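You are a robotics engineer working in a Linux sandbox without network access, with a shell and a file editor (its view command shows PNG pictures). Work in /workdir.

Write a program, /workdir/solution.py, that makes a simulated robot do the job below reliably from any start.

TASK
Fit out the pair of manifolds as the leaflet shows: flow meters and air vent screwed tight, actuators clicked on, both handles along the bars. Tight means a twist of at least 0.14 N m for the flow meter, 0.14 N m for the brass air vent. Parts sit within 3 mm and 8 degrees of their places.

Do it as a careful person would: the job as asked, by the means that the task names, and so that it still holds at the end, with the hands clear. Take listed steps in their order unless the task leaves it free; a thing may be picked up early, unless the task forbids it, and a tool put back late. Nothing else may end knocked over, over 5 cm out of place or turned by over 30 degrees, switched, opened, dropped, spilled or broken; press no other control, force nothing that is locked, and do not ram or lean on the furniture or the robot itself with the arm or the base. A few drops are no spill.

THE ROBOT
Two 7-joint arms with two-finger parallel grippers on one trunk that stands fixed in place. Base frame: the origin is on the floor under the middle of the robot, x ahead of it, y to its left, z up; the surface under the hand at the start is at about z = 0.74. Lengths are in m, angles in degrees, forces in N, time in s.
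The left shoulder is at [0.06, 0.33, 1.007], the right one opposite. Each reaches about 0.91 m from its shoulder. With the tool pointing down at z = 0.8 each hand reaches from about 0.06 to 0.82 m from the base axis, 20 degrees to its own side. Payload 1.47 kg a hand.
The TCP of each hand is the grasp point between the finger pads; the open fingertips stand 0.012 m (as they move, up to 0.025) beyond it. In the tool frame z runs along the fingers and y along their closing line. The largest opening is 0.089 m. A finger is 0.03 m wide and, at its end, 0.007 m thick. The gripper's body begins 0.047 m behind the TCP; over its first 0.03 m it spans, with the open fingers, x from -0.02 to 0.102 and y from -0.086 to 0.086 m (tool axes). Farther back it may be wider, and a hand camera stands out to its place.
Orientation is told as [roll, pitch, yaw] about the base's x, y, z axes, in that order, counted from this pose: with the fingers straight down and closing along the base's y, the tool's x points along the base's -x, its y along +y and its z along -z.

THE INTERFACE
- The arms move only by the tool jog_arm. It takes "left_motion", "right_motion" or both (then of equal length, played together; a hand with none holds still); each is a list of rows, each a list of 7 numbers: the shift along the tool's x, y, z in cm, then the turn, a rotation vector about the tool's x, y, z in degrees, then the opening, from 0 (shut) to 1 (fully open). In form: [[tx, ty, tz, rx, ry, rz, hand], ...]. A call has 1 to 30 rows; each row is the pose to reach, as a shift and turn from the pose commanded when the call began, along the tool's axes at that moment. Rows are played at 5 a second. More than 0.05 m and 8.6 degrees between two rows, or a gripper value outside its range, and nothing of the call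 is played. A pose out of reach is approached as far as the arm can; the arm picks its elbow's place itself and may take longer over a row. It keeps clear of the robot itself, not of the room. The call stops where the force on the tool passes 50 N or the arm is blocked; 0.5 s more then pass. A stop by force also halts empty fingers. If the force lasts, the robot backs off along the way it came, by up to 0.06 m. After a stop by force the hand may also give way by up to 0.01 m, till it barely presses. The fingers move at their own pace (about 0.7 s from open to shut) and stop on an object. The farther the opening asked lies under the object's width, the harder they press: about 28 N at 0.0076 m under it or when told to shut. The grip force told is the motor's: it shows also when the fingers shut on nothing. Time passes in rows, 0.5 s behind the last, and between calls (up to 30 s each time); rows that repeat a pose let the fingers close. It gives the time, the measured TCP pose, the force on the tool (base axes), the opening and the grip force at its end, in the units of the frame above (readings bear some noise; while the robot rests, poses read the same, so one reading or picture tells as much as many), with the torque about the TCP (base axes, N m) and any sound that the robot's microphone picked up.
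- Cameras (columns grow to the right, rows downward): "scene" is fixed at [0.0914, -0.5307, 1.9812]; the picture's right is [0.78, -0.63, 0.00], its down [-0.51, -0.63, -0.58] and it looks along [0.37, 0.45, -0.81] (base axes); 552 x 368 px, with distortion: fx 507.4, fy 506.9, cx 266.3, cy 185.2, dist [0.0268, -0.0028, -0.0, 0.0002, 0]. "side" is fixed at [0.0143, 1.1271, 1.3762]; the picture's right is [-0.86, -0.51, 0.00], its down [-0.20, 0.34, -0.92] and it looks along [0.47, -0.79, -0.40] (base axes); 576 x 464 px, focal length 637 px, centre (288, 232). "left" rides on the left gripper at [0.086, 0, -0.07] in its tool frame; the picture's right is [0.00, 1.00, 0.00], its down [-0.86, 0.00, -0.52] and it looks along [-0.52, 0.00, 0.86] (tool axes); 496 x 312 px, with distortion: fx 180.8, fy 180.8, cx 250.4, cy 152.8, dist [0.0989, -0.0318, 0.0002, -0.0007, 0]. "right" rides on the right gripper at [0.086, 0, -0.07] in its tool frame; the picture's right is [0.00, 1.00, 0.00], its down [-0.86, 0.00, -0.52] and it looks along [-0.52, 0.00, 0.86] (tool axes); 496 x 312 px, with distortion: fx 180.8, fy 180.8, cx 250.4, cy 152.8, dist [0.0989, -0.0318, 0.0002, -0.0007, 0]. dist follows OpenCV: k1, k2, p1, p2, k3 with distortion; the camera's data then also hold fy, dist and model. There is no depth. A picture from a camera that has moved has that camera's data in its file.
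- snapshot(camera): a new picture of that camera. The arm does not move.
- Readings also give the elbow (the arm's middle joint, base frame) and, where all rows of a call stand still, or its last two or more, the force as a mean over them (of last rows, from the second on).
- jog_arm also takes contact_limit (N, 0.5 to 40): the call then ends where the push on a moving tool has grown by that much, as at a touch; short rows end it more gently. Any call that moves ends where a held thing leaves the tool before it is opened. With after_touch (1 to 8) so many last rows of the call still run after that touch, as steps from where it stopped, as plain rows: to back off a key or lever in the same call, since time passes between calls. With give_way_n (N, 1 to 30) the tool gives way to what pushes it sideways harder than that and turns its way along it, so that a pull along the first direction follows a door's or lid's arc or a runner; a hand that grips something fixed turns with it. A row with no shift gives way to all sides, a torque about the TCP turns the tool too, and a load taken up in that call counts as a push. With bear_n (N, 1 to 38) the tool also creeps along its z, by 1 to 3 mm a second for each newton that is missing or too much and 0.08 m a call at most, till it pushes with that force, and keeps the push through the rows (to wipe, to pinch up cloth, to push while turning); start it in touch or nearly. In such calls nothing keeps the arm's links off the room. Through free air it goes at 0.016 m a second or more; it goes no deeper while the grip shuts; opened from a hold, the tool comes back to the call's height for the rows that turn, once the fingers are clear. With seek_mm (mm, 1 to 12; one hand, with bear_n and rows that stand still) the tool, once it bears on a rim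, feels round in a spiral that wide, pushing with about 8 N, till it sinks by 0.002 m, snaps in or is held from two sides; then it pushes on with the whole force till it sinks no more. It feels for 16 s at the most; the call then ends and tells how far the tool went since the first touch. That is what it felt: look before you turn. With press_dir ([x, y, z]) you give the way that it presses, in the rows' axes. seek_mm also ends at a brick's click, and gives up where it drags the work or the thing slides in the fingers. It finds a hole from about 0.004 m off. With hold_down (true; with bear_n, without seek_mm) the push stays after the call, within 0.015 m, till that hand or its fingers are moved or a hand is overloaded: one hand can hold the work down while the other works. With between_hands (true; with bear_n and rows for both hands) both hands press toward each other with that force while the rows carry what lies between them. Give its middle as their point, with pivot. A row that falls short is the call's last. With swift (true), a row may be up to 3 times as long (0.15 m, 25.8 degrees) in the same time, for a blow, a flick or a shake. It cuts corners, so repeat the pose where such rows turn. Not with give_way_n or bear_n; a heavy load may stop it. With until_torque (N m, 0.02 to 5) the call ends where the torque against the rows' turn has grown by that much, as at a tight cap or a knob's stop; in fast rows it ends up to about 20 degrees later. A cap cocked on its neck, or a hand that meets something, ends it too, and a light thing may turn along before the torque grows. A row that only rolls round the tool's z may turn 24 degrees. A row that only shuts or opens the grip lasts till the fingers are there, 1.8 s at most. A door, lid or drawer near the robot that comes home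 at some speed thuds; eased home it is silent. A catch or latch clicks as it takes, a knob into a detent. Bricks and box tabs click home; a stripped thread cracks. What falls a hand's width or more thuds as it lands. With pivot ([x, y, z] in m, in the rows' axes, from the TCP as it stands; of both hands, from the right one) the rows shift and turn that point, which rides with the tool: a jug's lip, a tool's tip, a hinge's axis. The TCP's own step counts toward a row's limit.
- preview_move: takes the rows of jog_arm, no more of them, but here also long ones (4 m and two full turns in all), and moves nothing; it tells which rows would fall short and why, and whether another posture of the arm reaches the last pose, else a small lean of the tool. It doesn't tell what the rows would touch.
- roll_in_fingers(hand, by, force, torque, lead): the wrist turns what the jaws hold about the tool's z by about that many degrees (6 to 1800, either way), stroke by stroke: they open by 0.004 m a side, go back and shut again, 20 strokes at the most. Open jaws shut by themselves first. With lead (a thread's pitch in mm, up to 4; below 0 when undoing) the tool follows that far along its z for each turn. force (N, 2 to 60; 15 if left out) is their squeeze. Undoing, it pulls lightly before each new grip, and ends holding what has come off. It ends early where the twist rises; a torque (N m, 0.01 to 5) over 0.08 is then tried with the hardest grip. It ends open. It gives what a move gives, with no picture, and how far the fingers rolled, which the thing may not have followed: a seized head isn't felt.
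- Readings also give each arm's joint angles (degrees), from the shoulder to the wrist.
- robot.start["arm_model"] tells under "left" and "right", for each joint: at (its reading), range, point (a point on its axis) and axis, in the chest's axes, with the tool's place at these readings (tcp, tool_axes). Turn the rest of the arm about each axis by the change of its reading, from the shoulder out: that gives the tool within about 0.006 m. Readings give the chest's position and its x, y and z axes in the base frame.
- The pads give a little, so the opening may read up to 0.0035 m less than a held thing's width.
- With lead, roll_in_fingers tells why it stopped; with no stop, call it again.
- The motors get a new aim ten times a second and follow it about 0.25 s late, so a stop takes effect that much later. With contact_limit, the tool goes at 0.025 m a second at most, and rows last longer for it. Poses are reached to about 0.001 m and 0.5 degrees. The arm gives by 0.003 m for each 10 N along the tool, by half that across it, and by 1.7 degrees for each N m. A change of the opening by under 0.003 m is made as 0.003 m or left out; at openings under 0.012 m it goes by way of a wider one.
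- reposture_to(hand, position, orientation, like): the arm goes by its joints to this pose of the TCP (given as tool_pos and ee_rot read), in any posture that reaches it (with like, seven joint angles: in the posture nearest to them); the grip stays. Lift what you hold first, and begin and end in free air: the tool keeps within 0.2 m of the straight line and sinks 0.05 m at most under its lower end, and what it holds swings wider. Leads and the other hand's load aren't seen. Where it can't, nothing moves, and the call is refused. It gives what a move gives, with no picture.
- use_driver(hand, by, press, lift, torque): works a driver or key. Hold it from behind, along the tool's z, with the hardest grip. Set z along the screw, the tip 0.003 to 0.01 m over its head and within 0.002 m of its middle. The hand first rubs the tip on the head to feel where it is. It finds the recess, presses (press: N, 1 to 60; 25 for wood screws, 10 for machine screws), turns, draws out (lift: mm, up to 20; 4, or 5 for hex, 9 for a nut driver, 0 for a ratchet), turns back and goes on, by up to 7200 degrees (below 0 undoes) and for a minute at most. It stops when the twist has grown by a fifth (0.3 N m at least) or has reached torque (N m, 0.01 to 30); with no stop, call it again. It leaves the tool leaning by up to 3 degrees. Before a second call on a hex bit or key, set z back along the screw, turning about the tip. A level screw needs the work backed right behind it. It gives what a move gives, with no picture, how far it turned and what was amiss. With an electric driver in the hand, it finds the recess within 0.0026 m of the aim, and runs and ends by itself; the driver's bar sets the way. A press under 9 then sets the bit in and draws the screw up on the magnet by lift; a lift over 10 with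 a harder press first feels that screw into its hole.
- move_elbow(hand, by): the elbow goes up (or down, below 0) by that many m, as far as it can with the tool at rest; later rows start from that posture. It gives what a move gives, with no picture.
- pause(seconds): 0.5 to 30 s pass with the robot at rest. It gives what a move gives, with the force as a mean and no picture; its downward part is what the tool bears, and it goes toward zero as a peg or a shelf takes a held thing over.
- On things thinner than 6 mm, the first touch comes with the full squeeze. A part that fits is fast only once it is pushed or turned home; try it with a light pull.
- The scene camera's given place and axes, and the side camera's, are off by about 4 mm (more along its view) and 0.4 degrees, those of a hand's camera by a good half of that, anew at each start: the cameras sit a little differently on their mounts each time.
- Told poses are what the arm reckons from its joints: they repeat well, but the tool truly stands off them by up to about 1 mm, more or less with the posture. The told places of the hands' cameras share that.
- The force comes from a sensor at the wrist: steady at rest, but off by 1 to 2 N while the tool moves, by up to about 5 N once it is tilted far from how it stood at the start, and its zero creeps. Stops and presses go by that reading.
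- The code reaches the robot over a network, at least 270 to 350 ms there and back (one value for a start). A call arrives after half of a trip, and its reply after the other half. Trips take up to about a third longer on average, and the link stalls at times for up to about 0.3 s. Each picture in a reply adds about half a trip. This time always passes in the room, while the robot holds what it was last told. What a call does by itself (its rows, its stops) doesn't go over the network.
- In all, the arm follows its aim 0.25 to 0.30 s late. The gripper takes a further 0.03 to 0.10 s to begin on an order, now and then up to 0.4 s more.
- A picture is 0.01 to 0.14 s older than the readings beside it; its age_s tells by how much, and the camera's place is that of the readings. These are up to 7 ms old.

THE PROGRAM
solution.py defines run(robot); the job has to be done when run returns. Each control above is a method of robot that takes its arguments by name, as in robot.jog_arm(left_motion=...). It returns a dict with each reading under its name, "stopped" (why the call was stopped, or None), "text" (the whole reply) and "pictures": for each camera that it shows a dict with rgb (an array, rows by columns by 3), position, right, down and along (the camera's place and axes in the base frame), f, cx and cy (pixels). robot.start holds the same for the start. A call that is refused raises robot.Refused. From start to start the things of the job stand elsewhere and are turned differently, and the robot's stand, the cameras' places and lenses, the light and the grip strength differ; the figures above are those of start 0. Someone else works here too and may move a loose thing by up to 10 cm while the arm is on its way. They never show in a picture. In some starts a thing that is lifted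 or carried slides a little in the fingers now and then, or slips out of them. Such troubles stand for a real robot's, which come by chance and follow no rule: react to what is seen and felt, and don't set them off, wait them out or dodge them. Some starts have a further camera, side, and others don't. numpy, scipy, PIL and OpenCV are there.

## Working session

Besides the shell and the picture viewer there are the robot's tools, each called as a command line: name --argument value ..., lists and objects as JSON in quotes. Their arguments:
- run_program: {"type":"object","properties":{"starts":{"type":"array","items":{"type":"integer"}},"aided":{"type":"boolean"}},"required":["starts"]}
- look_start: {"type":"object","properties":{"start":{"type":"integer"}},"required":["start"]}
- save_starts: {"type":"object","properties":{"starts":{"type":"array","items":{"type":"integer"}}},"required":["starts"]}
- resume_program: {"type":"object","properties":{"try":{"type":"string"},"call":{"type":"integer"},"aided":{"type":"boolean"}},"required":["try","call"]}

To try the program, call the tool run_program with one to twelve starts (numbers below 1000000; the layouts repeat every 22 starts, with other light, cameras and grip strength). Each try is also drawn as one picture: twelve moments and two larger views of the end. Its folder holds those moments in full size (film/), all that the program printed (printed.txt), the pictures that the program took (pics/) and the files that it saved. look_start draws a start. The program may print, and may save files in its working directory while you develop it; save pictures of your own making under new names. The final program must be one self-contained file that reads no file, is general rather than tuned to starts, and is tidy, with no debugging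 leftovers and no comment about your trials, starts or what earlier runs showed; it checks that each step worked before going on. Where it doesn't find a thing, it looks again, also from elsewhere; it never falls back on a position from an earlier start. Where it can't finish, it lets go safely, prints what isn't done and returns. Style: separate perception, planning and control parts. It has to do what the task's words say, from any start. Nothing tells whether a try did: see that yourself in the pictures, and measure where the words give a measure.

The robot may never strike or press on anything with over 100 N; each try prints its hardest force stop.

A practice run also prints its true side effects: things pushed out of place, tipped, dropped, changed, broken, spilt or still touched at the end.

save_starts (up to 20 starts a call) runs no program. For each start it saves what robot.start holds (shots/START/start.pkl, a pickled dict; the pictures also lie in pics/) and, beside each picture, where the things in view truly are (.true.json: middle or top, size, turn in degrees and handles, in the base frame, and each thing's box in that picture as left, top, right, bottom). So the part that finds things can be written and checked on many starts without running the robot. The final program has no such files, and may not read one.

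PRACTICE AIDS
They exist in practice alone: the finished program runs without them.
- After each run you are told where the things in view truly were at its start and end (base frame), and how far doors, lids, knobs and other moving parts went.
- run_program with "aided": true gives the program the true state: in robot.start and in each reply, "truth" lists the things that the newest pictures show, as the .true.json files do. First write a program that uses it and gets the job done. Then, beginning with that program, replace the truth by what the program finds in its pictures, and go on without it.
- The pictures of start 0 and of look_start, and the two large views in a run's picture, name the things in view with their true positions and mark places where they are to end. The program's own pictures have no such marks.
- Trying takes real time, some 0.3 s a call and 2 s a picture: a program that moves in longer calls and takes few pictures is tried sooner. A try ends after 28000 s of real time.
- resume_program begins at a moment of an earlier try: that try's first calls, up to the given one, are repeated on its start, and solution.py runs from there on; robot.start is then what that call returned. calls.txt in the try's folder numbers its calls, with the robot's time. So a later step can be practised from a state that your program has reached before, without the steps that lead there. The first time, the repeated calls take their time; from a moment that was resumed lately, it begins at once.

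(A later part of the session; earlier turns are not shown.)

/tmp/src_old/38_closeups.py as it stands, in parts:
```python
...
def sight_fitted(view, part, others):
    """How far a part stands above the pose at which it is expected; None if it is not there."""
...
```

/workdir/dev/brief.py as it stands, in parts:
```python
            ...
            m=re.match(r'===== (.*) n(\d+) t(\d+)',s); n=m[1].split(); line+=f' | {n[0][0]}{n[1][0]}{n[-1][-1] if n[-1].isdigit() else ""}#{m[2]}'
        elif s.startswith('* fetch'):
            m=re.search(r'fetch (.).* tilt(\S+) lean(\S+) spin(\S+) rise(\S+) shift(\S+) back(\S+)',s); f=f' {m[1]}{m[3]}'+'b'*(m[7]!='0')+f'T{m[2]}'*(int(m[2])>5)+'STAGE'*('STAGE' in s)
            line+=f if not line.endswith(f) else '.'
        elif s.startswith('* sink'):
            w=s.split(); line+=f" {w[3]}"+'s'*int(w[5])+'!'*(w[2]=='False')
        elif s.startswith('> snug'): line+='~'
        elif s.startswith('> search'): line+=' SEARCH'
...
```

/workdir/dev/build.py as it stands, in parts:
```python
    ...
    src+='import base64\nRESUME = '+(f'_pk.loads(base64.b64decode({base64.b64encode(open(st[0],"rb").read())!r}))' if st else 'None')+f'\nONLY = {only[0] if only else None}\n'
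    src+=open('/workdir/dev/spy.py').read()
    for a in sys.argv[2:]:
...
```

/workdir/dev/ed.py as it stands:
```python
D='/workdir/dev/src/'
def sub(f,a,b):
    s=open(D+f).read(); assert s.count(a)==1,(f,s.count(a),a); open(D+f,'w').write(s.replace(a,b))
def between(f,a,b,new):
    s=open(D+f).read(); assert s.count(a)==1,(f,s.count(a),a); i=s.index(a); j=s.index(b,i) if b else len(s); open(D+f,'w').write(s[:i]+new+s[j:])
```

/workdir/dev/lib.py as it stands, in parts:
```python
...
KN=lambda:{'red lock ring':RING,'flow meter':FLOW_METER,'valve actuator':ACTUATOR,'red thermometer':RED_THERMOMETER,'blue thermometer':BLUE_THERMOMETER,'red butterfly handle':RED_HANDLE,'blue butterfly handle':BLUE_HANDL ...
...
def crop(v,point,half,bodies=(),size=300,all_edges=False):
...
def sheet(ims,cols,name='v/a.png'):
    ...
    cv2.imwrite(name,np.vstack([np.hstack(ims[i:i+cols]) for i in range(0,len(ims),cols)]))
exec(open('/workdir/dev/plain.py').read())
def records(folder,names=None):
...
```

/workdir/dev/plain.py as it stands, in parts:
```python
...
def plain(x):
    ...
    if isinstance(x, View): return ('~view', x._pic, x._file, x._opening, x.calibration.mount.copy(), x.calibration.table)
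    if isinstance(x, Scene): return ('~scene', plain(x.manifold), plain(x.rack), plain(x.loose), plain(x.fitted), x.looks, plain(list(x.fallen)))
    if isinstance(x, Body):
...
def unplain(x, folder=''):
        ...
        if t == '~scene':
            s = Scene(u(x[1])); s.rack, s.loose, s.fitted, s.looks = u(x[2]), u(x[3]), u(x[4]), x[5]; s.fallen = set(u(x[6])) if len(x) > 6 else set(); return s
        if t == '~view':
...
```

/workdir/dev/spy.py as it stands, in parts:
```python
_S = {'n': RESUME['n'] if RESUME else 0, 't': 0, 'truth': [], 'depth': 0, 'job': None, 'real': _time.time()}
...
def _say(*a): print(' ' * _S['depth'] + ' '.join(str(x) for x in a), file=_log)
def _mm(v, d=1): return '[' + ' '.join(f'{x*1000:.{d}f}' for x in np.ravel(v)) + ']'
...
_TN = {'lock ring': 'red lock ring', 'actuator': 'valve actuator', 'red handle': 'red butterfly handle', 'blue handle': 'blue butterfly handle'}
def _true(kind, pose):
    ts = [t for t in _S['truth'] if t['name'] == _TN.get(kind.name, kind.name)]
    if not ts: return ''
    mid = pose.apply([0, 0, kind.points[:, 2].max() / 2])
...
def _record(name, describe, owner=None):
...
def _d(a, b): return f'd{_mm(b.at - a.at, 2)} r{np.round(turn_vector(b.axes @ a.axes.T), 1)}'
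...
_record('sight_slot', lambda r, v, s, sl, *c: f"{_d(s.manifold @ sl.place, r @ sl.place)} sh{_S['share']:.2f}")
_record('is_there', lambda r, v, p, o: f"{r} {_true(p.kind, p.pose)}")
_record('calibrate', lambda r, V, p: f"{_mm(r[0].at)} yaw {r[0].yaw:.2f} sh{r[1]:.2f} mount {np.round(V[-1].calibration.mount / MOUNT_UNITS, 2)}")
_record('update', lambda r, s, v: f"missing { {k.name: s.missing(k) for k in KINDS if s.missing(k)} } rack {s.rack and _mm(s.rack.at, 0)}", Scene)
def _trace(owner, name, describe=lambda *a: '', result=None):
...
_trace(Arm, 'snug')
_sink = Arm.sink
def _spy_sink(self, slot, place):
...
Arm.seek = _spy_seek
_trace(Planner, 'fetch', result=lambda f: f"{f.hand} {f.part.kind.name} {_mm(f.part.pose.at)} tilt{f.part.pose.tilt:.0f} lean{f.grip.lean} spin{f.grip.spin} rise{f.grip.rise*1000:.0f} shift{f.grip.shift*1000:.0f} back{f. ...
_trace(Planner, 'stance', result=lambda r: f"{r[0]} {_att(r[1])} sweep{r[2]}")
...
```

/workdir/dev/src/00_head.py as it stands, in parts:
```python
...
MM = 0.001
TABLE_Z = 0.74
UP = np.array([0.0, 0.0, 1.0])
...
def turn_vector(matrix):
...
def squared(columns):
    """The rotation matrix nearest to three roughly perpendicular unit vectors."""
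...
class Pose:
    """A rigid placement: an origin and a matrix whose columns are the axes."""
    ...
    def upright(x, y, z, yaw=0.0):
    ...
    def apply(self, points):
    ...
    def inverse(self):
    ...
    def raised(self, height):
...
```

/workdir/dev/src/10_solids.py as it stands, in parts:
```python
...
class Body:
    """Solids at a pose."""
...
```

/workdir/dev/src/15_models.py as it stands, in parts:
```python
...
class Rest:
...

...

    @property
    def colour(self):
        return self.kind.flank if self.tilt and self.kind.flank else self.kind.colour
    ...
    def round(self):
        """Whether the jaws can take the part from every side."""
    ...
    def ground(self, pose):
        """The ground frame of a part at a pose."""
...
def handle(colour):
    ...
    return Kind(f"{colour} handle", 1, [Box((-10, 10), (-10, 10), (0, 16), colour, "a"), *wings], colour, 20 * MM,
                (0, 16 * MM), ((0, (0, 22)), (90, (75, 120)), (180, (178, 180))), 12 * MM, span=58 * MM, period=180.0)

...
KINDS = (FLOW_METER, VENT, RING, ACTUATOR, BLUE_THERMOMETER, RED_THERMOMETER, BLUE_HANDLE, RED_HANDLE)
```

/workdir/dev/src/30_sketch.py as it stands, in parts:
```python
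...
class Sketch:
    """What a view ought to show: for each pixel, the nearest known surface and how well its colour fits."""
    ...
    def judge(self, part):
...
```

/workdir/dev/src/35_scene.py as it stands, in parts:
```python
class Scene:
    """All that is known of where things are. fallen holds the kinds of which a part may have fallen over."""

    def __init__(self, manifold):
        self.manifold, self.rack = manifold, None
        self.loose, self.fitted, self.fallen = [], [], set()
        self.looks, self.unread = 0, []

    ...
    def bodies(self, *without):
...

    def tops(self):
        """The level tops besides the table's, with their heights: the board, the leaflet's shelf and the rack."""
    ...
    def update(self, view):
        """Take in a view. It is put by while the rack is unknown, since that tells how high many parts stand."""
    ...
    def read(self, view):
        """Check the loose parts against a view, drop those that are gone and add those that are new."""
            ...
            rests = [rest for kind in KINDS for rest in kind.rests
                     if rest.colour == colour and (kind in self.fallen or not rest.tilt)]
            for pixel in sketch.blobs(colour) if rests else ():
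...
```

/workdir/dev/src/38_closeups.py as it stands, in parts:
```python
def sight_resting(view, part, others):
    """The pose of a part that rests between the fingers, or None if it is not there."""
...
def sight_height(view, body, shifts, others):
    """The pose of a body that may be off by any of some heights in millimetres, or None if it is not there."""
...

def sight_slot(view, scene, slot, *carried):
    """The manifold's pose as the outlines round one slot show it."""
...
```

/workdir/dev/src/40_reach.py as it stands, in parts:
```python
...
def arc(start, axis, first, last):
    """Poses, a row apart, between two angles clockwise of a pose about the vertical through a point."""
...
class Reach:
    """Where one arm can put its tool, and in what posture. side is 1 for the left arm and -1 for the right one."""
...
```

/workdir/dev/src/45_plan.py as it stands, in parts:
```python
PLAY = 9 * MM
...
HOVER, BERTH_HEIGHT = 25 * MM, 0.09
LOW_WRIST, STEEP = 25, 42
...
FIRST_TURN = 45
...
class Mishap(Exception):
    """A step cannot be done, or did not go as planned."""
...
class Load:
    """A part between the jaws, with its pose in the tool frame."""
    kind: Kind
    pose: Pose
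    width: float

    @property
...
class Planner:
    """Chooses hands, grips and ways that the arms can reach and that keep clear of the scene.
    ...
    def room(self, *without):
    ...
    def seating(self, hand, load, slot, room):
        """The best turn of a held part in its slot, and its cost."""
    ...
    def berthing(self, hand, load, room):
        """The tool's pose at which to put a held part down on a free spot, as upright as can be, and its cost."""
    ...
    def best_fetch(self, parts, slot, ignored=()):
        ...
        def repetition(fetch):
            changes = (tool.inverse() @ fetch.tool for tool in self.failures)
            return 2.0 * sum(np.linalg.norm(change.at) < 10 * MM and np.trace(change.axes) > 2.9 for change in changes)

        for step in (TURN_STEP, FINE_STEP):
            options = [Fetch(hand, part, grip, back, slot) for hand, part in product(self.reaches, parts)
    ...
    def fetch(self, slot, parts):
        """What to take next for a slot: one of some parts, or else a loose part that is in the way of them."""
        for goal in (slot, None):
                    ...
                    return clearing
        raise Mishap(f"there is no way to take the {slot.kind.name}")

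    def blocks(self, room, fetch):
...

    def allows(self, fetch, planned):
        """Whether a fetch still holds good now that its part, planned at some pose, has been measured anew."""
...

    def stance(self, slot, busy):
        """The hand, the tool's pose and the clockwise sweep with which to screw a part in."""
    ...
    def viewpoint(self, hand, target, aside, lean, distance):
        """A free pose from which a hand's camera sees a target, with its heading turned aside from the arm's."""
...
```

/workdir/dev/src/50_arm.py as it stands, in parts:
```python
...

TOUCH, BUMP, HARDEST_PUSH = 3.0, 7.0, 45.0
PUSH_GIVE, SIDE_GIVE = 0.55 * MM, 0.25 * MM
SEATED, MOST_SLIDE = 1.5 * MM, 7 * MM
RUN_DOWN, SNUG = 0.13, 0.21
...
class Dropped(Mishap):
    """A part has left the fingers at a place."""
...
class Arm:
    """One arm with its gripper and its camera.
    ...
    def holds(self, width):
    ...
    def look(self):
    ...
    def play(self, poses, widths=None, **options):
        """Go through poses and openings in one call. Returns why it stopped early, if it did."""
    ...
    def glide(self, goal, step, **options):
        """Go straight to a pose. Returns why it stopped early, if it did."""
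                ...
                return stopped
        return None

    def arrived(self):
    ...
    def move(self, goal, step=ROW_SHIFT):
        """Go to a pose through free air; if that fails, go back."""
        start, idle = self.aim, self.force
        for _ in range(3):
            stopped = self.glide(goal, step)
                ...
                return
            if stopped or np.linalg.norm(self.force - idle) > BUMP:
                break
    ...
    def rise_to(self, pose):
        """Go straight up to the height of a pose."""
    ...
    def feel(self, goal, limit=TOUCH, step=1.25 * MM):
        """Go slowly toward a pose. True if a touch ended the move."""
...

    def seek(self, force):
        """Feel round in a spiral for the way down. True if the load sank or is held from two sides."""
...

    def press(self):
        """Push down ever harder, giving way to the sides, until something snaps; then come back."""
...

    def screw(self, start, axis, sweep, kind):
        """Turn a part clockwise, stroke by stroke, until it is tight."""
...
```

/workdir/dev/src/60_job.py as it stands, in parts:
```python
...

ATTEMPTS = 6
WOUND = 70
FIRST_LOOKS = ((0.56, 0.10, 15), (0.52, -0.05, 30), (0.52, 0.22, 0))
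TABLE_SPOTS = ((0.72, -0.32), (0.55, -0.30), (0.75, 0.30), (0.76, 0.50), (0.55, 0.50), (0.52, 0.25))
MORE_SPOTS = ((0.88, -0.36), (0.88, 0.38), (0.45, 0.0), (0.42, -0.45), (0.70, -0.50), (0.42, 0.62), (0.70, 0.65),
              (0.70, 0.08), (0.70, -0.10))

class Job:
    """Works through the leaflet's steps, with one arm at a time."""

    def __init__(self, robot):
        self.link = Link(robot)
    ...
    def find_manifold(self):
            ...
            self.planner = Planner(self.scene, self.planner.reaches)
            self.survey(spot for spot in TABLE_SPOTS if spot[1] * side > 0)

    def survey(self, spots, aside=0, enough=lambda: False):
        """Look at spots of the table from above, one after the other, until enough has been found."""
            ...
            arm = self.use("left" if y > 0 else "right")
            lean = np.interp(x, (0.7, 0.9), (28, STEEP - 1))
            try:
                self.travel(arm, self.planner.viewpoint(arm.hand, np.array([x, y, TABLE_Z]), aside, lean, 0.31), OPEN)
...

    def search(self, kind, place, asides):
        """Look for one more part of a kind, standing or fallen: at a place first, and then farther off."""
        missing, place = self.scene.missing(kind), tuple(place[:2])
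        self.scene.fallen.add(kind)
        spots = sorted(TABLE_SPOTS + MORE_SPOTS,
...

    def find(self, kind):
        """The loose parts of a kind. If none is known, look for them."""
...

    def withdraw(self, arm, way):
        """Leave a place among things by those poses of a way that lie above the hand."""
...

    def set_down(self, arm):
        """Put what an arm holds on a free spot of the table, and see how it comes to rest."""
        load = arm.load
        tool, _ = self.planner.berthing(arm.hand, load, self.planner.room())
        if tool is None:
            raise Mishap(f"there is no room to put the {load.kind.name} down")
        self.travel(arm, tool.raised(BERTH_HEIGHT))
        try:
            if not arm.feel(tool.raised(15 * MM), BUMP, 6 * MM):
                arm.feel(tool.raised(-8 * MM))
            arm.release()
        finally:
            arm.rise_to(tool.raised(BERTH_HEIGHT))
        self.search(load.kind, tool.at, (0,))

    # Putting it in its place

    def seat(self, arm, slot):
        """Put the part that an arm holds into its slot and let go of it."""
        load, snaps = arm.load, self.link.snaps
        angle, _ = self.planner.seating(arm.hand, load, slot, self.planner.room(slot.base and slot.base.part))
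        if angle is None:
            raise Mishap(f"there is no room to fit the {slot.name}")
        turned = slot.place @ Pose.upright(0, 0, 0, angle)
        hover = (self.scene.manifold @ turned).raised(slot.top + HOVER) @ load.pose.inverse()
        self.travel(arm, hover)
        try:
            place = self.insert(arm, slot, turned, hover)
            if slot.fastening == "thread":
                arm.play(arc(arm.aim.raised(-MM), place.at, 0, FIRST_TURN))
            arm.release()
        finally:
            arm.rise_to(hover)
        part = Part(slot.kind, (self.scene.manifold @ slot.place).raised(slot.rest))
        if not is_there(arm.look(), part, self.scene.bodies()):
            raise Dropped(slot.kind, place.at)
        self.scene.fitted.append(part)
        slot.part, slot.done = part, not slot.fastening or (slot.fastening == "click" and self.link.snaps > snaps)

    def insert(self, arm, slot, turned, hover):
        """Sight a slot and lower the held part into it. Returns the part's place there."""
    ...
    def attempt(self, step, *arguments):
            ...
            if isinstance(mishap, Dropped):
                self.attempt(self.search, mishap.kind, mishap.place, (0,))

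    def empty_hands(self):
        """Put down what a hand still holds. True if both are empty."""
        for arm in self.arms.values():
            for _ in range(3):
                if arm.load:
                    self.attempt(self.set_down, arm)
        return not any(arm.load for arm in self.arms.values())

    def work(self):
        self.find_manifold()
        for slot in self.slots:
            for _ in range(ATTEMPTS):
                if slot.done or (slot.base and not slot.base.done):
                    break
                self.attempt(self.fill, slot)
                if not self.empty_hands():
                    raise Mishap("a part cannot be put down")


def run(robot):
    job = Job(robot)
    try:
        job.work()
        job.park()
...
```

```bash
cd /workdir && cat > /tmp/e3.py <<'E'
exec(open('dev/ed.py').read())
sub('15_models.py','(0, 16 * MM), ((0, (0, 22))','(1.5 * MM, 11 * MM), ((0, (0, 22))')
f='35_scene.py'
sub(f,'''fallen holds the kinds of which a part may have fallen over."""''','''Once it is upset, a missing part may have fallen over."""''')
sub(f,'''        self.loose, self.fitted, self.fallen = [], [], set()
        self.looks, self.unread = 0, []''','''        self.loose, self.fitted = [], []
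        self.looks, self.unread, self.upset = 0, [], False''')
sub(f,'(kind in self.fallen or not rest.tilt)','(not rest.tilt or (self.upset and self.missing(kind) > 0))')
sub(f,'''    def tops(self):''','''    def complete(self):
        return not any(map(self.missing, KINDS))

    def tops(self):''')
f='38_closeups.py'
sub(f,'''def sight_slot(''','''def sight_fitted(view, part, others):
    """The pose of a part that has been put in its place, where it may sit too high, or None if it is not there."""
    pose = sight_height(view, part.body, np.arange(-2.5, 23, 2.5), others)
    return pose if pose and Sketch(view, others).judge(Part(part.kind, pose)).agreement > 0.4 else None


def sight_slot(''')
f='00_head.py'
sub(f,'''    @property
    def yaw(self):''','''    def near(self, other, distance, degrees):
        change = self.inverse() @ other
        return np.linalg.norm(change.at) < distance and np.linalg.norm(turn_vector(change.axes)) < degrees

    @property
    def yaw(self):''')
f='45_plan.py'
sub(f,'''    """A part between the jaws, with its pose in the tool frame."""
    kind: Kind
    pose: Pose
    width: float
''','''    """A part between the jaws, with its pose in the tool frame and the pose at which the camera shows it."""
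    kind: Kind
    pose: Pose
    width: float
    shown: Pose = None

    def moved(self, shift):
        return replace(self, pose=self.pose.moved(shift), shown=self.shown.moved(shift))
''')
between(f,'''            changes = (tool.inverse()''','''        for step in''','''            return 2.0 * sum(fetch.tool.near(tool, 10 * MM, 18) for tool in self.failures)

''')
between(f,'    def allows(','    def stance(','')
sub(f,'''        raise Mishap(f"there is no way to take the {slot.kind.name}")
''','''        return None
''')
sub(f,'''one of some parts, or else a loose part that is in the way of them."""''','''one of some parts, or else a loose part that is in their way, or None."""''')
f='50_arm.py'
sub(f,'TOUCH, BUMP, HARDEST_PUSH = 3.0, 7.0, 45.0','TOUCH, BUMP, HARDEST_PULL, HARDEST_PUSH = 3.0, 7.0, 15.0, 45.0')
sub(f,'SEATED, MOST_SLIDE = 1.5 * MM, 7 * MM','SEATED, HEADROOM = 2.5 * MM, 10 * MM')
sub(f,'''        start, idle = self.aim, self.force
        for _ in range(3):''','''        start, idle = self.aim, np.linalg.norm(self.force)
        for _ in range(3):''')
sub(f,'np.linalg.norm(self.force - idle) > BUMP','np.linalg.norm(self.force) > idle + BUMP')
between(f,'    def seek(self','    def press(self','''    def seated(self, rest):
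        """Whether the load has come down to a pose."""
        return self.tool.apply(self.load.pose.at)[2] < rest.at[2] + SEATED

    def lower(self, rest, height):
        """Let the load down from a height over a pose until it touches. False if it meets nothing there."""
        seated = rest @ self.load.pose.inverse()
        self.move(seated.raised(height + HEADROOM))
        return self.feel(seated.raised(-5 * MM))

    def work_in(self, rest, force):
        """Push a load that has caught on a rim toward a pose, and feel round for the way if it stays up."""
        self.feel(self.aim.raised(rest.at[2] - self.aim.apply(self.load.pose.at)[2] - 5 * MM), force)
        if not self.seated(rest):
            self.play([self.aim] * 2, bear_n=force, seek_mm=3.5, press_dir=(self.aim.axes.T @ -UP).tolist())
            self.aim = self.tool

    def lift_off(self):
        """Lift the load gently. False if it holds fast."""
        return not self.feel(self.aim.raised(15 * MM), HARDEST_PULL, 2.5 * MM)

''')
f='60_job.py'
sub(f,'ATTEMPTS = 6\nWOUND = 70','ATTEMPTS = 8\nWOUND = 70\nCLOSE = 0.22\nSLIDES = np.arange(5, -36, -2.5)\nPERCHED = 4.5 * MM')
between(f,'MORE_SPOTS =','\n\n\nclass Job','''MORE_SPOTS = ((0.45, 0.10), (0.42, 0.62), (0.70, 0.65), (0.85, 0.40), (0.66, 0.10),
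              (0.42, -0.45), (0.68, -0.48), (0.85, -0.38), (0.45, -0.12), (0.66, -0.10))''')
sub(f,'''            self.survey(spot for spot in TABLE_SPOTS if spot[1] * side > 0)
''','''            self.survey(spot for spot in TABLE_SPOTS if spot[1] * side > 0)
        self.survey(MORE_SPOTS, enough=self.scene.complete)
''')
sub(f,'self.scene.fallen.add(kind)','self.scene.upset = True')
between(f,'    def find(self, kind):','    def withdraw(','''    def find(self, slot):
        """The loose parts that will do for a slot; only the one that sits on it, if one does. Look if none is known."""
        def known():
            return [part for part in self.scene.loose if part.kind is slot.kind]

        if not known():
            self.search(slot.kind, self.arms[self.busy or "right"].tool.at, (0, 40, -40))
        if not known():
            raise Mishap(f"no {slot.kind.name} is to be seen")
        place = (self.scene.manifold @ slot.place).at
        return [part for part in known() if np.linalg.norm(part.pose.at - place) < 30 * MM] or known()

    def look_anew(self, arm, part):
        """Look for a part, whatever its rest, after something has gone wrong with it."""
        self.scene.upset = True
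        self.scene.loose = [other for other in self.scene.loose if other is not part]
        missing = self.scene.missing(part.kind)
        self.scene.update(arm.look())
        if self.scene.missing(part.kind) == missing:
            self.search(part.kind, part.pose.at, (0,))

    def watch(self, arm):
        """Look at what an arm holds and allow for how far it has slid. Returns the view."""
        view, load = arm.look(), arm.load
        before = view.tool @ load.shown
        now = sight_height(view, Body(load.kind.solids, before), SLIDES, self.scene.bodies())
        if now is None:
            raise Mishap(f"the {load.kind.name} is not seen where it was held")
        if abs(now.at[2] - before.at[2]) > 1.5 * MM:
            arm.load = load.moved(view.tool.axes.T @ UP * (now.at[2] - before.at[2]))
        return view

    # Taking a part

    def face(self, slot):
        """Bring a hand over what is to be taken next for a slot, once that has been looked at from close by."""
        for tries in range(ATTEMPTS):
            parts = self.find(slot)
            fetch = self.planner.fetch(slot, parts)
            if fetch is None:
                self.survey([part.pose.at[:2] for part in parts], (30, -30)[self.scene.looks % 2])
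                raise Mishap(f"there is no way to take the {slot.kind.name}")
            arm, above = self.arms[fetch.hand], fetch.way()[-1]
            if tries and self.busy == fetch.hand and arm.width == fetch.opening and arm.aim.near(above, 12 * MM, 10):
                return arm, fetch
            self.travel(self.use(fetch.hand, fetch.grip.lean > STEEP), above, fetch.opening)
            if tries and fetch.part.seen == self.scene.looks and fetch.part.range < CLOSE:
                return arm, fetch
            self.scene.update(arm.look())
        raise Mishap(f"the {slot.kind.name} is not where it seems to be")

    def take(self, arm, fetch):
        """Pick up a part from above it."""
        try:
            load = self.grasp(arm, fetch)
        except Mishap:
            self.planner.failures.append(fetch.tool)
            arm.set_fingers(fetch.opening)
            self.withdraw(arm, fetch.way()[1:])
            self.look_anew(arm, fetch.part)
            raise
        self.scene.loose.remove(fetch.part)
        arm.load = load
        try:
            self.withdraw(arm, fetch.way()[1:])
        except Mishap:
            self.withdraw(arm, fetch.way()[1:])
            raise

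    def grasp(self, arm, fetch):
        """Go down to a part and shut the fingers on it. Returns it as their load."""
        part, way, others = fetch.part, fetch.way(), self.scene.bodies(fetch.part)
        arm.move(way[-1])
        for pose in way[-2::-1]:
            arm.approach(pose)
        pose = sight_resting(arm.look(), part, others)
        if pose is None:
            raise Mishap(f"the {part.kind.name} is not between the fingers")
        part.pose = pose
        arm.move(fetch.tool)
        arm.set_fingers(0)
        load, view = fetch.load(arm.tool), arm.look()
        shown = sight_height(view, Body(part.kind.solids, arm.tool @ load.pose), (0,), others)
        if shown is None or not arm.holds(load.width):
            raise Mishap(f"the fingers have no proper hold of the {part.kind.name}")
        return replace(load, width=arm.opening, shown=view.tool.inverse() @ shown)

''')
between(f,'    def set_down(','    def screw(','''    def set_down(self, arm):
        """Put what an arm holds on a free spot of the table."""
        self.attempt(self.watch, arm)
        tool, _ = self.planner.berthing(arm.hand, arm.load, self.planner.room())
        if tool is None:
            raise Mishap(f"there is no room to put the {arm.load.kind.name} down")
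        self.travel(arm, tool.raised(BERTH_HEIGHT))
        self.let_go(arm)

    def let_go(self, arm):
        """Lower what an arm holds until it touches, let go of it and see how it comes to rest."""
        above, part = arm.aim, Part(arm.load.kind, arm.aim @ arm.load.pose)
        height = above.apply(arm.load.points)[:, 2].min() - TABLE_Z
        try:
            if not arm.feel(above.raised(15 * MM - height), BUMP, 6 * MM):
                arm.feel(above.raised(-8 * MM - height))
        finally:
            arm.release()
            arm.rise_to(above)
        part.pose = part.ground.raised(TABLE_Z - part.ground.at[2]) @ part.rest.pose
        self.scene.loose.append(part)
        self.scene.update(arm.look())
        if part not in self.scene.loose:
            self.look_anew(arm, part)

    # Putting it in its place

    def seat(self, arm, slot):
        """Put the part that an arm holds into its slot, let go of it and see that it is there."""
        snaps, resting = self.link.snaps, (self.scene.manifold @ slot.place).raised(slot.rest)
        try:
            self.insert(arm, slot)
        except Dropped as dropped:
            if np.linalg.norm(dropped.place[:2] - resting.at[:2]) > 40 * MM:
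                raise
        pose = sight_fitted(arm.look(), Part(slot.kind, resting), self.scene.bodies())
        if pose is None:
            raise Dropped(slot.kind, resting.at)
        if pose.at[2] > resting.at[2] + PERCHED:
            self.scene.loose.append(Part(slot.kind, pose))
            raise Mishap(f"the {slot.name} sits too high")
        slot.part = Part(slot.kind, resting)
        slot.done = not slot.fastening or (slot.fastening == "click" and self.link.snaps > snaps)
        self.scene.fitted.append(slot.part)

    def insert(self, arm, slot):
        angle, _ = self.planner.seating(arm.hand, arm.load, slot, self.planner.room(slot.base and slot.base.part))
        if angle is None:
            raise Mishap(f"there is no room to fit the {slot.name}")
        turned = slot.place @ Pose.upright(0, 0, 0, angle)
        hover = (self.scene.manifold @ turned).raised(slot.top + HOVER) @ arm.load.pose.inverse()
        self.travel(arm, hover)
        try:
            if not any(self.sink(arm, slot, turned, hover) for _ in range(3)):
                raise Mishap(f"the {slot.name} does not go in")
            if slot.fastening == "thread":
                arm.play(arc(arm.aim.raised(-MM), arm.tool.apply(arm.load.pose.at), 0, FIRST_TURN))
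            arm.release()
        finally:
            arm.rise_to(hover)

    def sink(self, arm, slot, turned, hover):
        """Sight a slot and lower the held part into it. True if it went in or holds fast there."""
        arm.rise_to(hover)
        arm.move(hover)
        view, snaps = self.watch(arm), self.link.snaps
        manifold = sight_slot(view, self.scene, slot, Body(slot.kind.solids, view.tool @ arm.load.pose))
        rest = (manifold @ turned).raised(slot.rest)
        if not arm.lower(rest, slot.top - slot.rest):
            return False
        if not arm.seated(rest):
            self.watch(arm)
        if not arm.seated(rest):
            arm.work_in(rest, slot.push)
        return arm.seated(rest) or self.link.snaps > snaps or not arm.lift_off()

''')
between(f,'    def empty_hands(','','''    def empty_hands(self):
        """Put down what a hand still holds: on a free spot if that can be done, or else on what lies under it."""
        for arm, step in product(self.arms.values(), (self.set_down, self.set_down, self.let_go)):
            if arm.load:
                self.attempt(step, arm)

    def work(self):
        self.find_manifold()
        for slot in self.slots:
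            for _ in range(ATTEMPTS):
                if slot.done or (slot.base and not slot.base.done):
                    break
                self.attempt(self.fill, slot)
                self.empty_hands()
        self.park()


def run(robot):
    job = Job(robot)
    job.attempt(job.work)
    undone = [slot.name for slot in job.slots if not slot.done]
    print("Not done: " + ", ".join(undone) if undone else "All parts are fitted.")
''')
E
python /tmp/e3.py; grep -n "let_go\|look_anew" dev/src/60_job.py
```

```text
121:    def look_anew(self, arm, part):
168:            self.look_anew(arm, fetch.part)
209:        self.let_go(arm)
211:    def let_go(self, arm):
225:            self.look_anew(arm, part)
326:        for arm, step in product(self.arms.values(), (self.set_down, self.set_down, self.let_go)):
```

```bash
cd /workdir && cat > /tmp/e4.py <<'E'
exec(open('dev/ed.py').read())
f='60_job.py'
between(f,'    def search(','    def find(self','''    def search(self, kind, place, asides=(0,)):
        """Look for the missing parts of a kind, standing or fallen: from where the hand is, at a place, and farther off."""
        self.scene.upset, place = True, tuple(place[:2])
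        self.scene.update(self.arms[self.busy or "right"].look())
        spots = sorted(TABLE_SPOTS + MORE_SPOTS,
                       key=lambda spot: (spot[1] * place[1] < 0, np.linalg.norm(np.subtract(spot, place))))
        for aside in asides:
            self.survey([place, *spots], aside, lambda: self.scene.missing(kind) <= 0)

''')
between(f,'    def look_anew(','    def watch(','')
sub(f,'''            self.look_anew(arm, fetch.part)
''','''            self.scene.loose.remove(fetch.part)
            self.search(fetch.part.kind, fetch.part.pose.at)
''')
sub(f,'''        self.scene.update(arm.look())
        if part not in self.scene.loose:
            self.look_anew(arm, part)
''','''        self.search(part.kind, part.pose.at)
''')
sub(f,'mishap.place, (0,))','mishap.place)')
sub(f,'''            if not any(self.sink(arm, slot, turned, hover) for _ in range(3)):
                raise Mishap(f"the {slot.name} does not go in")
            if slot.fastening == "thread":
                arm.play(arc(arm.aim.raised(-MM), arm.tool.apply(arm.load.pose.at), 0, FIRST_TURN))
''','''            rest = self.sink(arm, slot, turned, hover)
            if slot.fastening == "thread":
                arm.play(arc(arm.aim.raised(-MM), rest.at, 0, FIRST_TURN))
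''')
between(f,'    def sink(','    def screw(','''    def sink(self, arm, slot, turned, hover):
        """Sight a slot and lower the held part until it is in or holds fast. Returns the part's pose there."""
        snaps = self.link.snaps
        for _ in range(3):
            arm.move(hover, 12 * MM)
            view = self.watch(arm)
            manifold = sight_slot(view, self.scene, slot, Body(slot.kind.solids, view.tool @ arm.load.pose))
            rest = (manifold @ turned).raised(slot.rest)
            if arm.lower(rest, slot.top - slot.rest):
                if not arm.seated(rest):
                    self.watch(arm)
                if not arm.seated(rest):
                    arm.work_in(rest, slot.push)
                if arm.seated(rest) or self.link.snaps > snaps or not arm.lift_off():
                    return rest
        raise Mishap(f"the {slot.name} does not go in")

''')
s=open('dev/spy.py').read()
s=s.replace('''_record('is_there', lambda r, v, p, o: f"{r} {_true(p.kind, p.pose)}")''','''_record('sight_fitted', lambda r, v, p, o: f"{r and _mm(r.at - p.pose.at)} {_true(p.kind, p.pose)}")
_record('sight_height', lambda r, v, b, s, o: f"{r and _d(b.pose, r)} {_true([k for k in KINDS if k.solids is b.solids][0], b.pose)}")''')
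i=s.index('_sink = Arm.sink'); j=s.index("_trace(Planner, 'fetch'")
s=s[:i]+'''_seated = Arm.seated
def _spy_seated(self, rest):
    e = round((self.tool.apply(self.load.pose.at)[2] - rest.at[2]) * 1000, 1)
    if e != _S.get('excess'): _say('* excess', e)
    _S['excess'] = e; return _seated(self, rest)
Arm.seated = _spy_seated
for _n in ('work_in', 'lift_off'): _trace(Arm, _n)
'''+s[j:]
s=s.replace('''result=lambda f: f"{f.hand}''','''result=lambda f: f and f"{f.hand}''')
s=s.replace('''rack {s.rack and _mm(s.rack.at, 0)}"''','''rack {s.rack and _mm(s.rack.at, 0)} " + ' '.join(f'<{p.kind.name} {_mm(p.pose.at, 0)} {_true(p.kind, p.pose)}>' for p in s.loose if p.rest.tilt and p.seen == s.looks)''')
s=s.replace("def _true(kind, pose):\n    ts = [t for t in _S['truth'] if t['name'] == _TN.get(kind.name, kind.name)]\n    if not ts: return ''","def _true(kind, pose):\n    ts = [t for t in _S['truth'] if t['name'] == _TN.get(kind.name, kind.name)]\n    if not ts: return f'tilt ?/{pose.tilt:.0f}'")
open('dev/spy.py','w').write(s)
s=open('dev/plain.py').read()
s=s.replace("x.looks, plain(list(x.fallen)))","x.looks, x.upset)").replace("s.fallen = set(u(x[6])) if len(x) > 6 else set()","s.upset = bool(x[6]) if len(x) > 6 else False")
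open('dev/plain.py','w').write(s)
s=open('dev/brief.py').read()
s=s.replace('''        elif s.startswith('* sink'):
            w=s.split(); line+=f" {w[3]}"+'s'*int(w[5])+'!'*(w[2]=='False')
''','''        elif s.startswith('* excess'): line+=' '+s.split()[2]
        elif 'bea=' in s: line+='s' if 'two sides' in s else 'S'
        elif s.startswith('> work_in'): line+='w'
        elif s.startswith('> lift_off'): line+='^'
        elif s.startswith('* fetch None'): line+=' NOWAY'
''').replace("elif s.startswith('* fetch'):","elif s.startswith('* fetch') and 'None' not in s:")
open('dev/brief.py','w').write(s)
E
python /tmp/e4.py; cat /tmp/p1.py | head -40; cat > /tmp/v1.py <<'E'
exec(open('/workdir/dev/lib.py').read())
for run in ('023_start22','023_start36','023_start38','023_start40'):
    st=pickle.load(open(sorted(glob.glob(f'/workdir/runs/{run}/state_3?.pkl'))[0],'rb')); S=unplain(st['scene']); m=st['model']
    chest=Pose(np.array(m['chest position']),squared(m['chest axes'])); P=Planner(S,{h:Reach(m['arm_model'][h],chest) for h in('right','left')})
    bad=[]
    for aside in (0,40,-40):
      for x,y in TABLE_SPOTS+MORE_SPOTS:
        try: P.viewpoint('left' if y>0 else 'right',np.array([x,y,TABLE_Z]),aside,np.interp(x,(0.7,0.9),(28,STEEP-1)),0.31)
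        except Mishap: bad.append((aside,x,y))
    print(run,bad)
E
OMP_NUM_THREADS=1 python /tmp/v1.py
```

```text
exec(open('/workdir/dev/lib.py').read())
st=pickle.load(open('/workdir/shots/0/start.pkl','rb'))
RE={h:Reach(st['arm_model'][h],Pose(np.array(st['chest position']),squared(st['chest axes']))) for h in ('left','right')}
def layout(s):
    V,T,M=survey(s); P,R=true_parts(T)
    S=Scene(M); S.rack=R; S.loose=[Part(k,p if k.period!=360 else p@Pose.upright(0,0,0,90)) if k.period else Part(k,Pose(p.at,M.axes)) for k,p in P]
    return S
def play(s,S,slots):
    t=time.time(); M=S.manifold
    PL=Planner(S,RE); out=[]; at={h:r.home for h,r in RE.items()}; Q={h:r.home_joints for h,r in RE.items()}
    def go(h,goal,cloud):
        try: r=PL.route(h,Q[h],at[h],goal,cloud)
        except Mishap as e: out.append('ROUTE!'); r=[goal]
        P=RE[h].postures(Q[h],*r); Q[h]=P[-1]; at[h]=goal
        if not all(map(RE[h].sound,P)): out.append(f'UNSOUND{np.round(Q[h]).astype(int)}'); Q[h]=RE[h].postures(RE[h].home_joints,goal)[-1]
    def park(h):
        go(h,RE[h].home,hand_cloud(0.04)); Q[h]=RE[h].home_joints
    for sl in slots:
      for _ in range(4):
        t1=time.time()
        try: f=PL.fetch(sl,[p for p in S.loose if p.kind is sl.kind])
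        except Mishap as e: out.append(f'FAIL {sl.name}'); break
        t1=time.time()-t1
        c1=crowding(PL.room(f.part),f.opening,f.way())
        if f.grip.lean>STEEP or slant(at[f.hand])>STEEP or max(abs(Q[f.hand][[2,4]]))>70: park(f.hand); out.append('P')
        go(f.hand,f.way()[-1],hand_cloud(f.opening))
        L=f.load(f.tool); S.loose.remove(f.part); cl=np.vstack([hand_cloud(L.width),L.points])
        o=f'{sl.name[0]}{sl.name[-1]}:{f.hand[0]}{f.grip.lean}'+(f'+{f.grip.rise*1000:.0f}' if f.grip.rise>0.003 else '')+'b'*bool(f.back)+(f's{f.grip.shift*1000:.0f}' if f.grip.shift else '')+(f'(gap{10-8*(c1/5)**.5:.1f})' if c1>1.2 else '')+(f'[{t1:.0f}s]' if t1>4 else '')
        if f.slot is None:
            tl,c=PL.berthing(f.hand,L,PL.room()); go(f.hand,tl.raised(0.09),cl)
            p=Part(L.kind,tl@L.pose); r=[r for r in L.kind.rests if r.settles[0]<=p.pose.tilt<=r.settles[1]][0]
            out.append(f'{o}>STAGE {L.kind.name} l{slant(tl):.0f} tilt{p.pose.tilt:.0f}')
            g=r.ground(p.pose); p.pose=Pose(np.r_[g.at[:2],TABLE_Z],g.axes)@r.pose; S.loose.append(p); continue
        a,c=PL.seating(f.hand,L,sl,PL.room(sl.base and sl.base.part))
        tool=M@sl.place@Pose.upright(0,0,0,a)@L.pose.inverse()
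        go(f.hand,tool.raised(sl.top+HOVER),cl)
        o+=f'h{swing_and_heading(tool.axes)[1]:.0f}'*int(slant(tool)>35)
        f.part.pose=M@sl.place; sl.part=f.part; S.fitted.append(f.part)
        o+=(f'(s{c-slant(tool)/20:.1f})' if c-slant(tool)/20>2.5 else '')+(f'>l{slant(tool):.0f}' if f.grip.rest.tilt else '')
        if sl.fastening=='thread':
023_start22 [(0, 0.42, -0.45)]
023_start36 [(0, 0.42, -0.45)]
023_start38 [(0, 0.42, -0.45)]
023_start40 [(0, 0.42, -0.45)]
```

```bash
cd /workdir && cat > /tmp/e5.py <<'E'
exec(open('dev/ed.py').read())
sub('60_job.py','''            lean = np.interp(x, (0.7, 0.9), (28, STEEP - 1))
''','''            away = np.linalg.norm(arm.reach.shoulder[:2] - [x, y])
            lean = np.interp(away, (0.3, 0.48, 0.66, 0.85), (0, 28, 28, STEEP - 1))
''')
E
python /tmp/e5.py; sed -i 's/np.interp(x,(0.7,0.9),(28,STEEP-1))/np.interp(np.hypot(x-0.06,abs(y)-0.33),(0.3, 0.48, 0.66, 0.85), (0, 28, 28, STEEP - 1))/' /tmp/v1.py; OMP_NUM_THREADS=1 python /tmp/v1.py
cat > dev/e_drop.py <<'E'

# practice experiment: open the fingers on the way, once for each slot
_insert = Job.insert; _dropped = set()
def _drop_insert(self, arm, slot):
    if slot.name in _dropped: return _insert(self, arm, slot)
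    _dropped.add(slot.name)
    rng = np.random.default_rng(int(abs(arm.aim.at[0]) * 1e6) % 100000)
    up = arm.aim.raised(max(0, rng.uniform(0.86, 0.93) - arm.aim.at[2])); arm.move(up)
    goal = (self.scene.manifold @ slot.place).at
    way = np.r_[(goal - up.at)[:2], 0]; way *= rng.uniform(0.0, 0.07) / np.linalg.norm(way)
    poses = arm.reach.glide(arm.aim, up.moved(way), 15 * MM); poses += [poses[-1]] * 2
    load, arm.load = arm.load, None
    k = max(0, len(poses) - 4)
    arm.play(poses, [0] * k + [load.width + PLAY] * (len(poses) - k)); _say('DROP', _mm(arm.tool.apply(load.pose.at)))
    raise Dropped(load.kind, arm.tool.apply(load.pose.at))
Job.insert = _drop_insert
E
python dev/build.py dev "only=blue thermometer,handle,actuator 1" extra=dev/e_drop.py
```

```text
023_start22 []
023_start36 []
023_start38 []
023_start40 []
2321 lines
```

run_program --starts '[23]' --aided true

```text
start 23: the program ran to its end; ended at 397 s after 212 calls; force stops 0; side effects: none; picture: runs/024_start23/film.png
truly, at the start (base frame, m): red lock ring middle [0.691, 0.262, 0.747], turned -93.0 degrees; red lock ring middle [0.697, 0.408, 0.747], turned -92.0 degrees; red lock ring middle [0.892, 0.277, 0.747], turned -121.0 degrees; red lock ring middle [0.834, 0.286, 0.747], turned -112.0 degrees; red thermometer middle [0.754, -0.351, 0.764], turned -67.0 degrees; red butterfly handle middle [0.584, 0.405, 0.752], turned -13.0 degrees; blue thermometer middle [0.726, -0.287, 0.764], turned -67.0 degrees; blue butterfly handle middle [0.66, 0.343, 0.752], turned -4.0 degrees; flow meter middle [0.602, -0.34, 0.785], turned -67.0 degrees; valve actuator middle [0.453, 0.168, 0.766], turned -90.0 degrees; flow meter middle [0.662, -0.314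, 0.785], turned -52.0 degrees; valve actuator middle [0.517, 0.335, 0.766], turned -75.0 degrees; flow meter middle [0.63, -0.404, 0.785], turned -37.0 degrees; valve actuator middle [0.775, 0.204, 0.766], turned -115.0 degrees; flow meter middle [0.69, -0.379, 0.785], turned -22.0 degrees; valve actuator middle [0.585, 0.316, 0.766], turned -104.0 degrees
truly, at the end (base frame, m): red lock ring middle [0.691, 0.262, 0.747], turned -93.0 degrees; red lock ring middle [0.697, 0.408, 0.747], turned -92.0 degrees; red lock ring middle [0.892, 0.277, 0.747], turned -121.0 degrees; red lock ring middle [0.834, 0.286, 0.747], turned -112.0 degrees; red thermometer middle [0.755, -0.354, 0.764], turned -67.0 degrees; red butterfly handle middle [0.705, 0.186, 0.86], turned 90.0 degrees; blue thermometer middle [0.605, -0.125, 0.823], turned 175.0 degrees; blue butterfly handle middle [0.605, 0.186, 0.835], turned -90.0 degrees; flow meter middle [0.603, -0.342, 0.785], turned -67.0 degrees; valve actuator middle [0.453, 0.168, 0.766], turned -90.0 degrees; flow meter middle [0.663, -0.317, 0.785], turned -52.0 degrees; valve actuator middle [0.605, 0.115, 0.849], turned -116.0 degrees; flow meter middle [0.63, -0.406, 0.785], turned -37.0 degrees; valve actuator middle [0.775, 0.204, 0.766], turned -115.0 degrees; flow meter middle [0.69, -0.381, 0.785], turned -22.0 degrees; valve actuator middle [0.592, 0.314, 0.766], turned -108.0 degrees
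HEARD 43 heard: thud
Trouble: the actuator slipped out of the fingers
Trouble: the blue thermometer slipped out of the fingers
HEARD 129 heard: thud
Trouble: the blue handle slipped out of the fingers
HEARD 164 heard: thud
Trouble: the red handle slipped out of the fingers
All parts are fitted.
calls 212 sim 396 s real 394 s cpu 43 s
```

```bash
cd /workdir && python dev/brief.py 024; grep -E "=====|DROP|\* (update|fetch|sight_(h|f|r))|^ *!" runs/024_start23/log.txt | cut -c1-210 | tail -52
```

```text
## 024_start23 | a11#32 l0. !seat the actuator slipped out of the fingers SEARCH | a11#44 l0. 1.8 c21 | bt#73 r0. !seat the blue thermometer slipped out of the fingers SEARCH | bt#87 r20T39 r20bT39 14.0ws 2.3 | bh#115 l0. !seat the blue handle slipped out of the fingers SEARCH | bh#130 l0. 13.3 9.4w 9.3s -0.2 | rh#151 l0. !seat the red handle slipped out of the fingers SEARCH | rh#165 l0T90STAGE. SETDOWN SEARCH | rh#186 l0. 11.5 9.6w 9.5s -0.2
 * sight_resting blue thermometer d[1.16 1.23 0.02] r[-0.1 -0.1  3.6] sh0.60 true-est [-0.1 -3.4 -11.9] tilt 43/39.2 yaw -69/117 (0.0s)
 * sight_height d[0.96 -0.40 -2.35] r[ 0.2  0.1 -0. ] true-est [1.4 -2.2 -11.9] tilt 43/39.2 yaw -69/117 (0.0s)
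 * sight_height d[-0.06 -0.06 -0.68] r[ 0.   0.1 -0. ] true-est [-2.7 -0.1 -1.6] tilt 4/0.4 yaw 175/-0 (0.5s)
 * sight_height d[-0.11 -0.06 -0.58] r[ 0.   0.2 -0. ] true-est [-2.3 -0.4 -1.5] tilt 4/0.4 yaw 175/-0 (0.5s)
 * sight_height d[1.54 -0.45 -0.36] r[ 0.  -0.2  0. ] true-est [-0.2 -0.8 0.0] tilt 0/0.0 yaw 175/-0 (0.3s)
 * sight_fitted [1.5 -0.5 -0.4] true-est [-0.2 -0.8 0.0] tilt 0/0.0 yaw 175/-0 (0.4s)
===== blue handle n115 t207 real197
* fetch left blue handle [661.3 342.7 740.0] tilt0 lean0 spin0 rise2 shift0 back0 (0.1s)
* update missing {} rack [709 -332 740]  (1.5s)
* fetch left blue handle [661.1 342.6 740.0] tilt0 lean0 spin0 rise2 shift0 back0 (0.1s)
 * sight_resting blue handle d[0.48 -0.31 -0.02] r[ 0.  -0.1  0. ] sh0.67 true-est [-1.5 0.7 0.0] tilt 0/0.1 yaw -4/-4 (0.1s)
 * sight_height d[0.10 -0.44 -0.24] r[-0.  -0.3 -0. ] true-est [-1.5 -0.4 0.0] tilt 0/0.1 yaw -3/-4 (0.0s)
 DROP [661.2 338.5 863.1]
 ! seat the blue handle slipped out of the fingers
 * update missing {} rack [709 -332 740]  (2.1s)
===== blue handle n130 t237 real227
* fetch left blue handle [652.2 350.2 740.0] tilt0 lean0 spin0 rise2 shift0 back0 (0.1s)
* update missing {} rack [709 -332 740]  (1.1s)
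* fetch left blue handle [652.3 350.6 740.0] tilt0 lean0 spin0 rise2 shift0 back0 (0.1s)
 * sight_resting blue handle d[0.67 0.46 -0.01] r[ 0.1  0.  -1.1] sh0.67 true-est [-2.0 -1.0 0.0] tilt 0/0.1 yaw 45/44 (0.0s)
 * sight_height d[0.15 -0.25 0.35] r[ 0.2 -0.2 -0. ] true-est [-1.1 -1.9 0.0] tilt 0/0.1 yaw 44/44 (0.0s)
 * sight_height d[-0.54 -0.34 3.76] r[-0.4  0.  -0. ] true-est [-0.6 0.7 -0.7] tilt 1/0.4 yaw -90/-90 (0.6s)
 * sight_height d[-0.43 -0.14 -3.81] r[ 0.2 -0.  -0. ] true-est [-1.2 1.4 -3.9] tilt 1/0.4 yaw -90/-90 (0.6s)
 * sight_height d[-0.48 -0.09 1.29] r[-0. -0.  0.] true-est [-0.7 0.2 0.0] tilt 0/0.0 yaw -90/90 (0.4s)
 * sight_fitted [-0.5 -0.1 1.3] true-est [-0.7 0.2 0.0] tilt 0/0.0 yaw -90/90 (0.6s)
===== red handle n151 t275 real269
* fetch left red handle [585.2 404.4 740.0] tilt0 lean0 spin180 rise2 shift0 back0 (0.1s)
* update missing {} rack [709 -332 740]  (1.3s)
* fetch left red handle [575.9 408.3 740.0] tilt0 lean0 spin0 rise2 shift0 back0 (0.1s)
 * sight_resting red handle d[0.87 -0.32 -0.02] r[ 0.  -0.1  0.2] sh0.64 true-est [-1.7 -0.0 0.0] tilt 0/0.1 yaw 2/2 (0.1s)
 * sight_height d[0.22 -0.40 -0.18] r[ 0.  -0.5 -0. ] true-est [-1.7 -0.5 0.0] tilt 0/0.1 yaw 3/3 (0.0s)
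 DROP [592.5 381.1 889.6]
 ! seat the red handle slipped out of the fingers
 * update missing {} rack [709 -332 740] <red handle [606 428 750] true-est [-1.1 0.2 -0.0] tilt 90/90.0 yaw -48/132> (2.8s)
===== red handle n165 t298 real293
* fetch left red handle [606.1 427.5 750.0] tilt90 lean0 spin0 rise2 shift8 back0 STAGE (2.5s)
* update missing {} rack [709 -332 740] <red handle [605 428 750] true-est [-0.3 -0.1 -0.0] tilt 90/90.0 yaw -48/133> (0.2s)
* fetch left red handle [605.4 427.7 750.0] tilt90 lean0 spin0 rise2 shift8 back0 STAGE (2.3s)
 * sight_resting red handle d[-0.20 -0.25 -0.02] r[-0.   0.  -1.6] sh0.47 true-est [-0.4 0.4 0.0] tilt 90/90.0 yaw -48/132 (0.0s)
 * sight_height d[0.02 -0.48 -0.25] r[ 0.3 -0.3 -0. ] true-est [-0.4 -0.6 0.0] tilt 90/90.0 yaw -48/132 (0.0s)
 * sight_height d[-0.30 -0.30 -0.51] r[ 0.2 -0.2  0. ] true-est [-0.3 0.6 0.1] tilt 90/89.5 yaw -48/132 (0.6s)
  * update missing {} rack [709 -332 740]  (1.0s)
===== red handle n186 t346 real341
* fetch left red handle [570.2 402.7 740.0] tilt0 lean0 spin0 rise2 shift0 back0 (0.2s)
* update missing {} rack [709 -332 740]  (0.9s)
* fetch left red handle [570.6 402.0 740.0] tilt0 lean0 spin0 rise2 shift0 back0 (0.2s)
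 * sight_resting red handle d[0.13 0.98 -0.02] r[ 0.1  0.1 -0.7] sh0.69 true-est [-0.8 -1.9 0.0] tilt 0/0.1 yaw -106/73 (0.1s)
 * sight_height d[0.90 -0.23 0.15] r[ 0.6 -0.2  0. ] true-est [-0.1 -1.8 0.1] tilt 0/0.2 yaw -106/73 (0.0s)
 * sight_height d[-0.02 -0.33 2.05] r[ 0.4 -0.  -0. ] true-est [0.3 0.2 0.3] tilt 1/0.8 yaw 90/-90 (0.6s)
 * sight_height d[0.05 -0.30 -1.87] r[-0.7  0.  -0. ] true-est [-0.4 0.7 -2.3] tilt 1/0.8 yaw 90/-90 (0.6s)
 * sight_height d[-0.29 0.18 -1.17] r[-0.2  0.   0. ] true-est [-0.7 0.4 0.0] tilt 0/0.0 yaw 90/90 (0.4s)
 * sight_fitted [-0.3 0.2 -1.2] true-est [-0.7 0.4 0.0] tilt 0/0.0 yaw 90/90 (0.6s)
```

```bash
cd /workdir && cat > /tmp/h1.py <<'E'
exec(open('/workdir/dev/lib.py').read())
ims=[]; K=KN()
for name,n,a,r,T in records('024_start23',['sight_height']):
    v,b,s,o=a
    k=[k for k in KINDS if k.solids is b.solids][0]
    if 'handle' in k.name and len(ims)<8 and n>130 and (len(s)==1 or len(ims)%4==2):
        t=[t for t in T if K.get(t['name']) is k][0]
        p=Pose.upright(*t['centre'][:2],t['foot_top_z'][0],t['yaw']) if t['tilt']<5 else b.pose
        ims+=[crop(v,p.apply([0,0,0.012]),0.04,[],450),crop(v,p.apply([0,0,0.012]),0.04,[Body(k.solids,p)],450)]; print(n,t['size'],t['foot_top_z'],t['tilt'])
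sheet(ims,4)
E
OMP_NUM_THREADS=1 python /tmp/h1.py
```

```text
138 [0.058, 0.02, 0.025] [0.74, 0.765] 0
143 [0.058, 0.02, 0.025] [0.857, 0.883] 1
161 [0.058, 0.02, 0.025] [0.74, 0.765] 0
175 [0.058, 0.02, 0.025] [0.74, 0.76] 90
```

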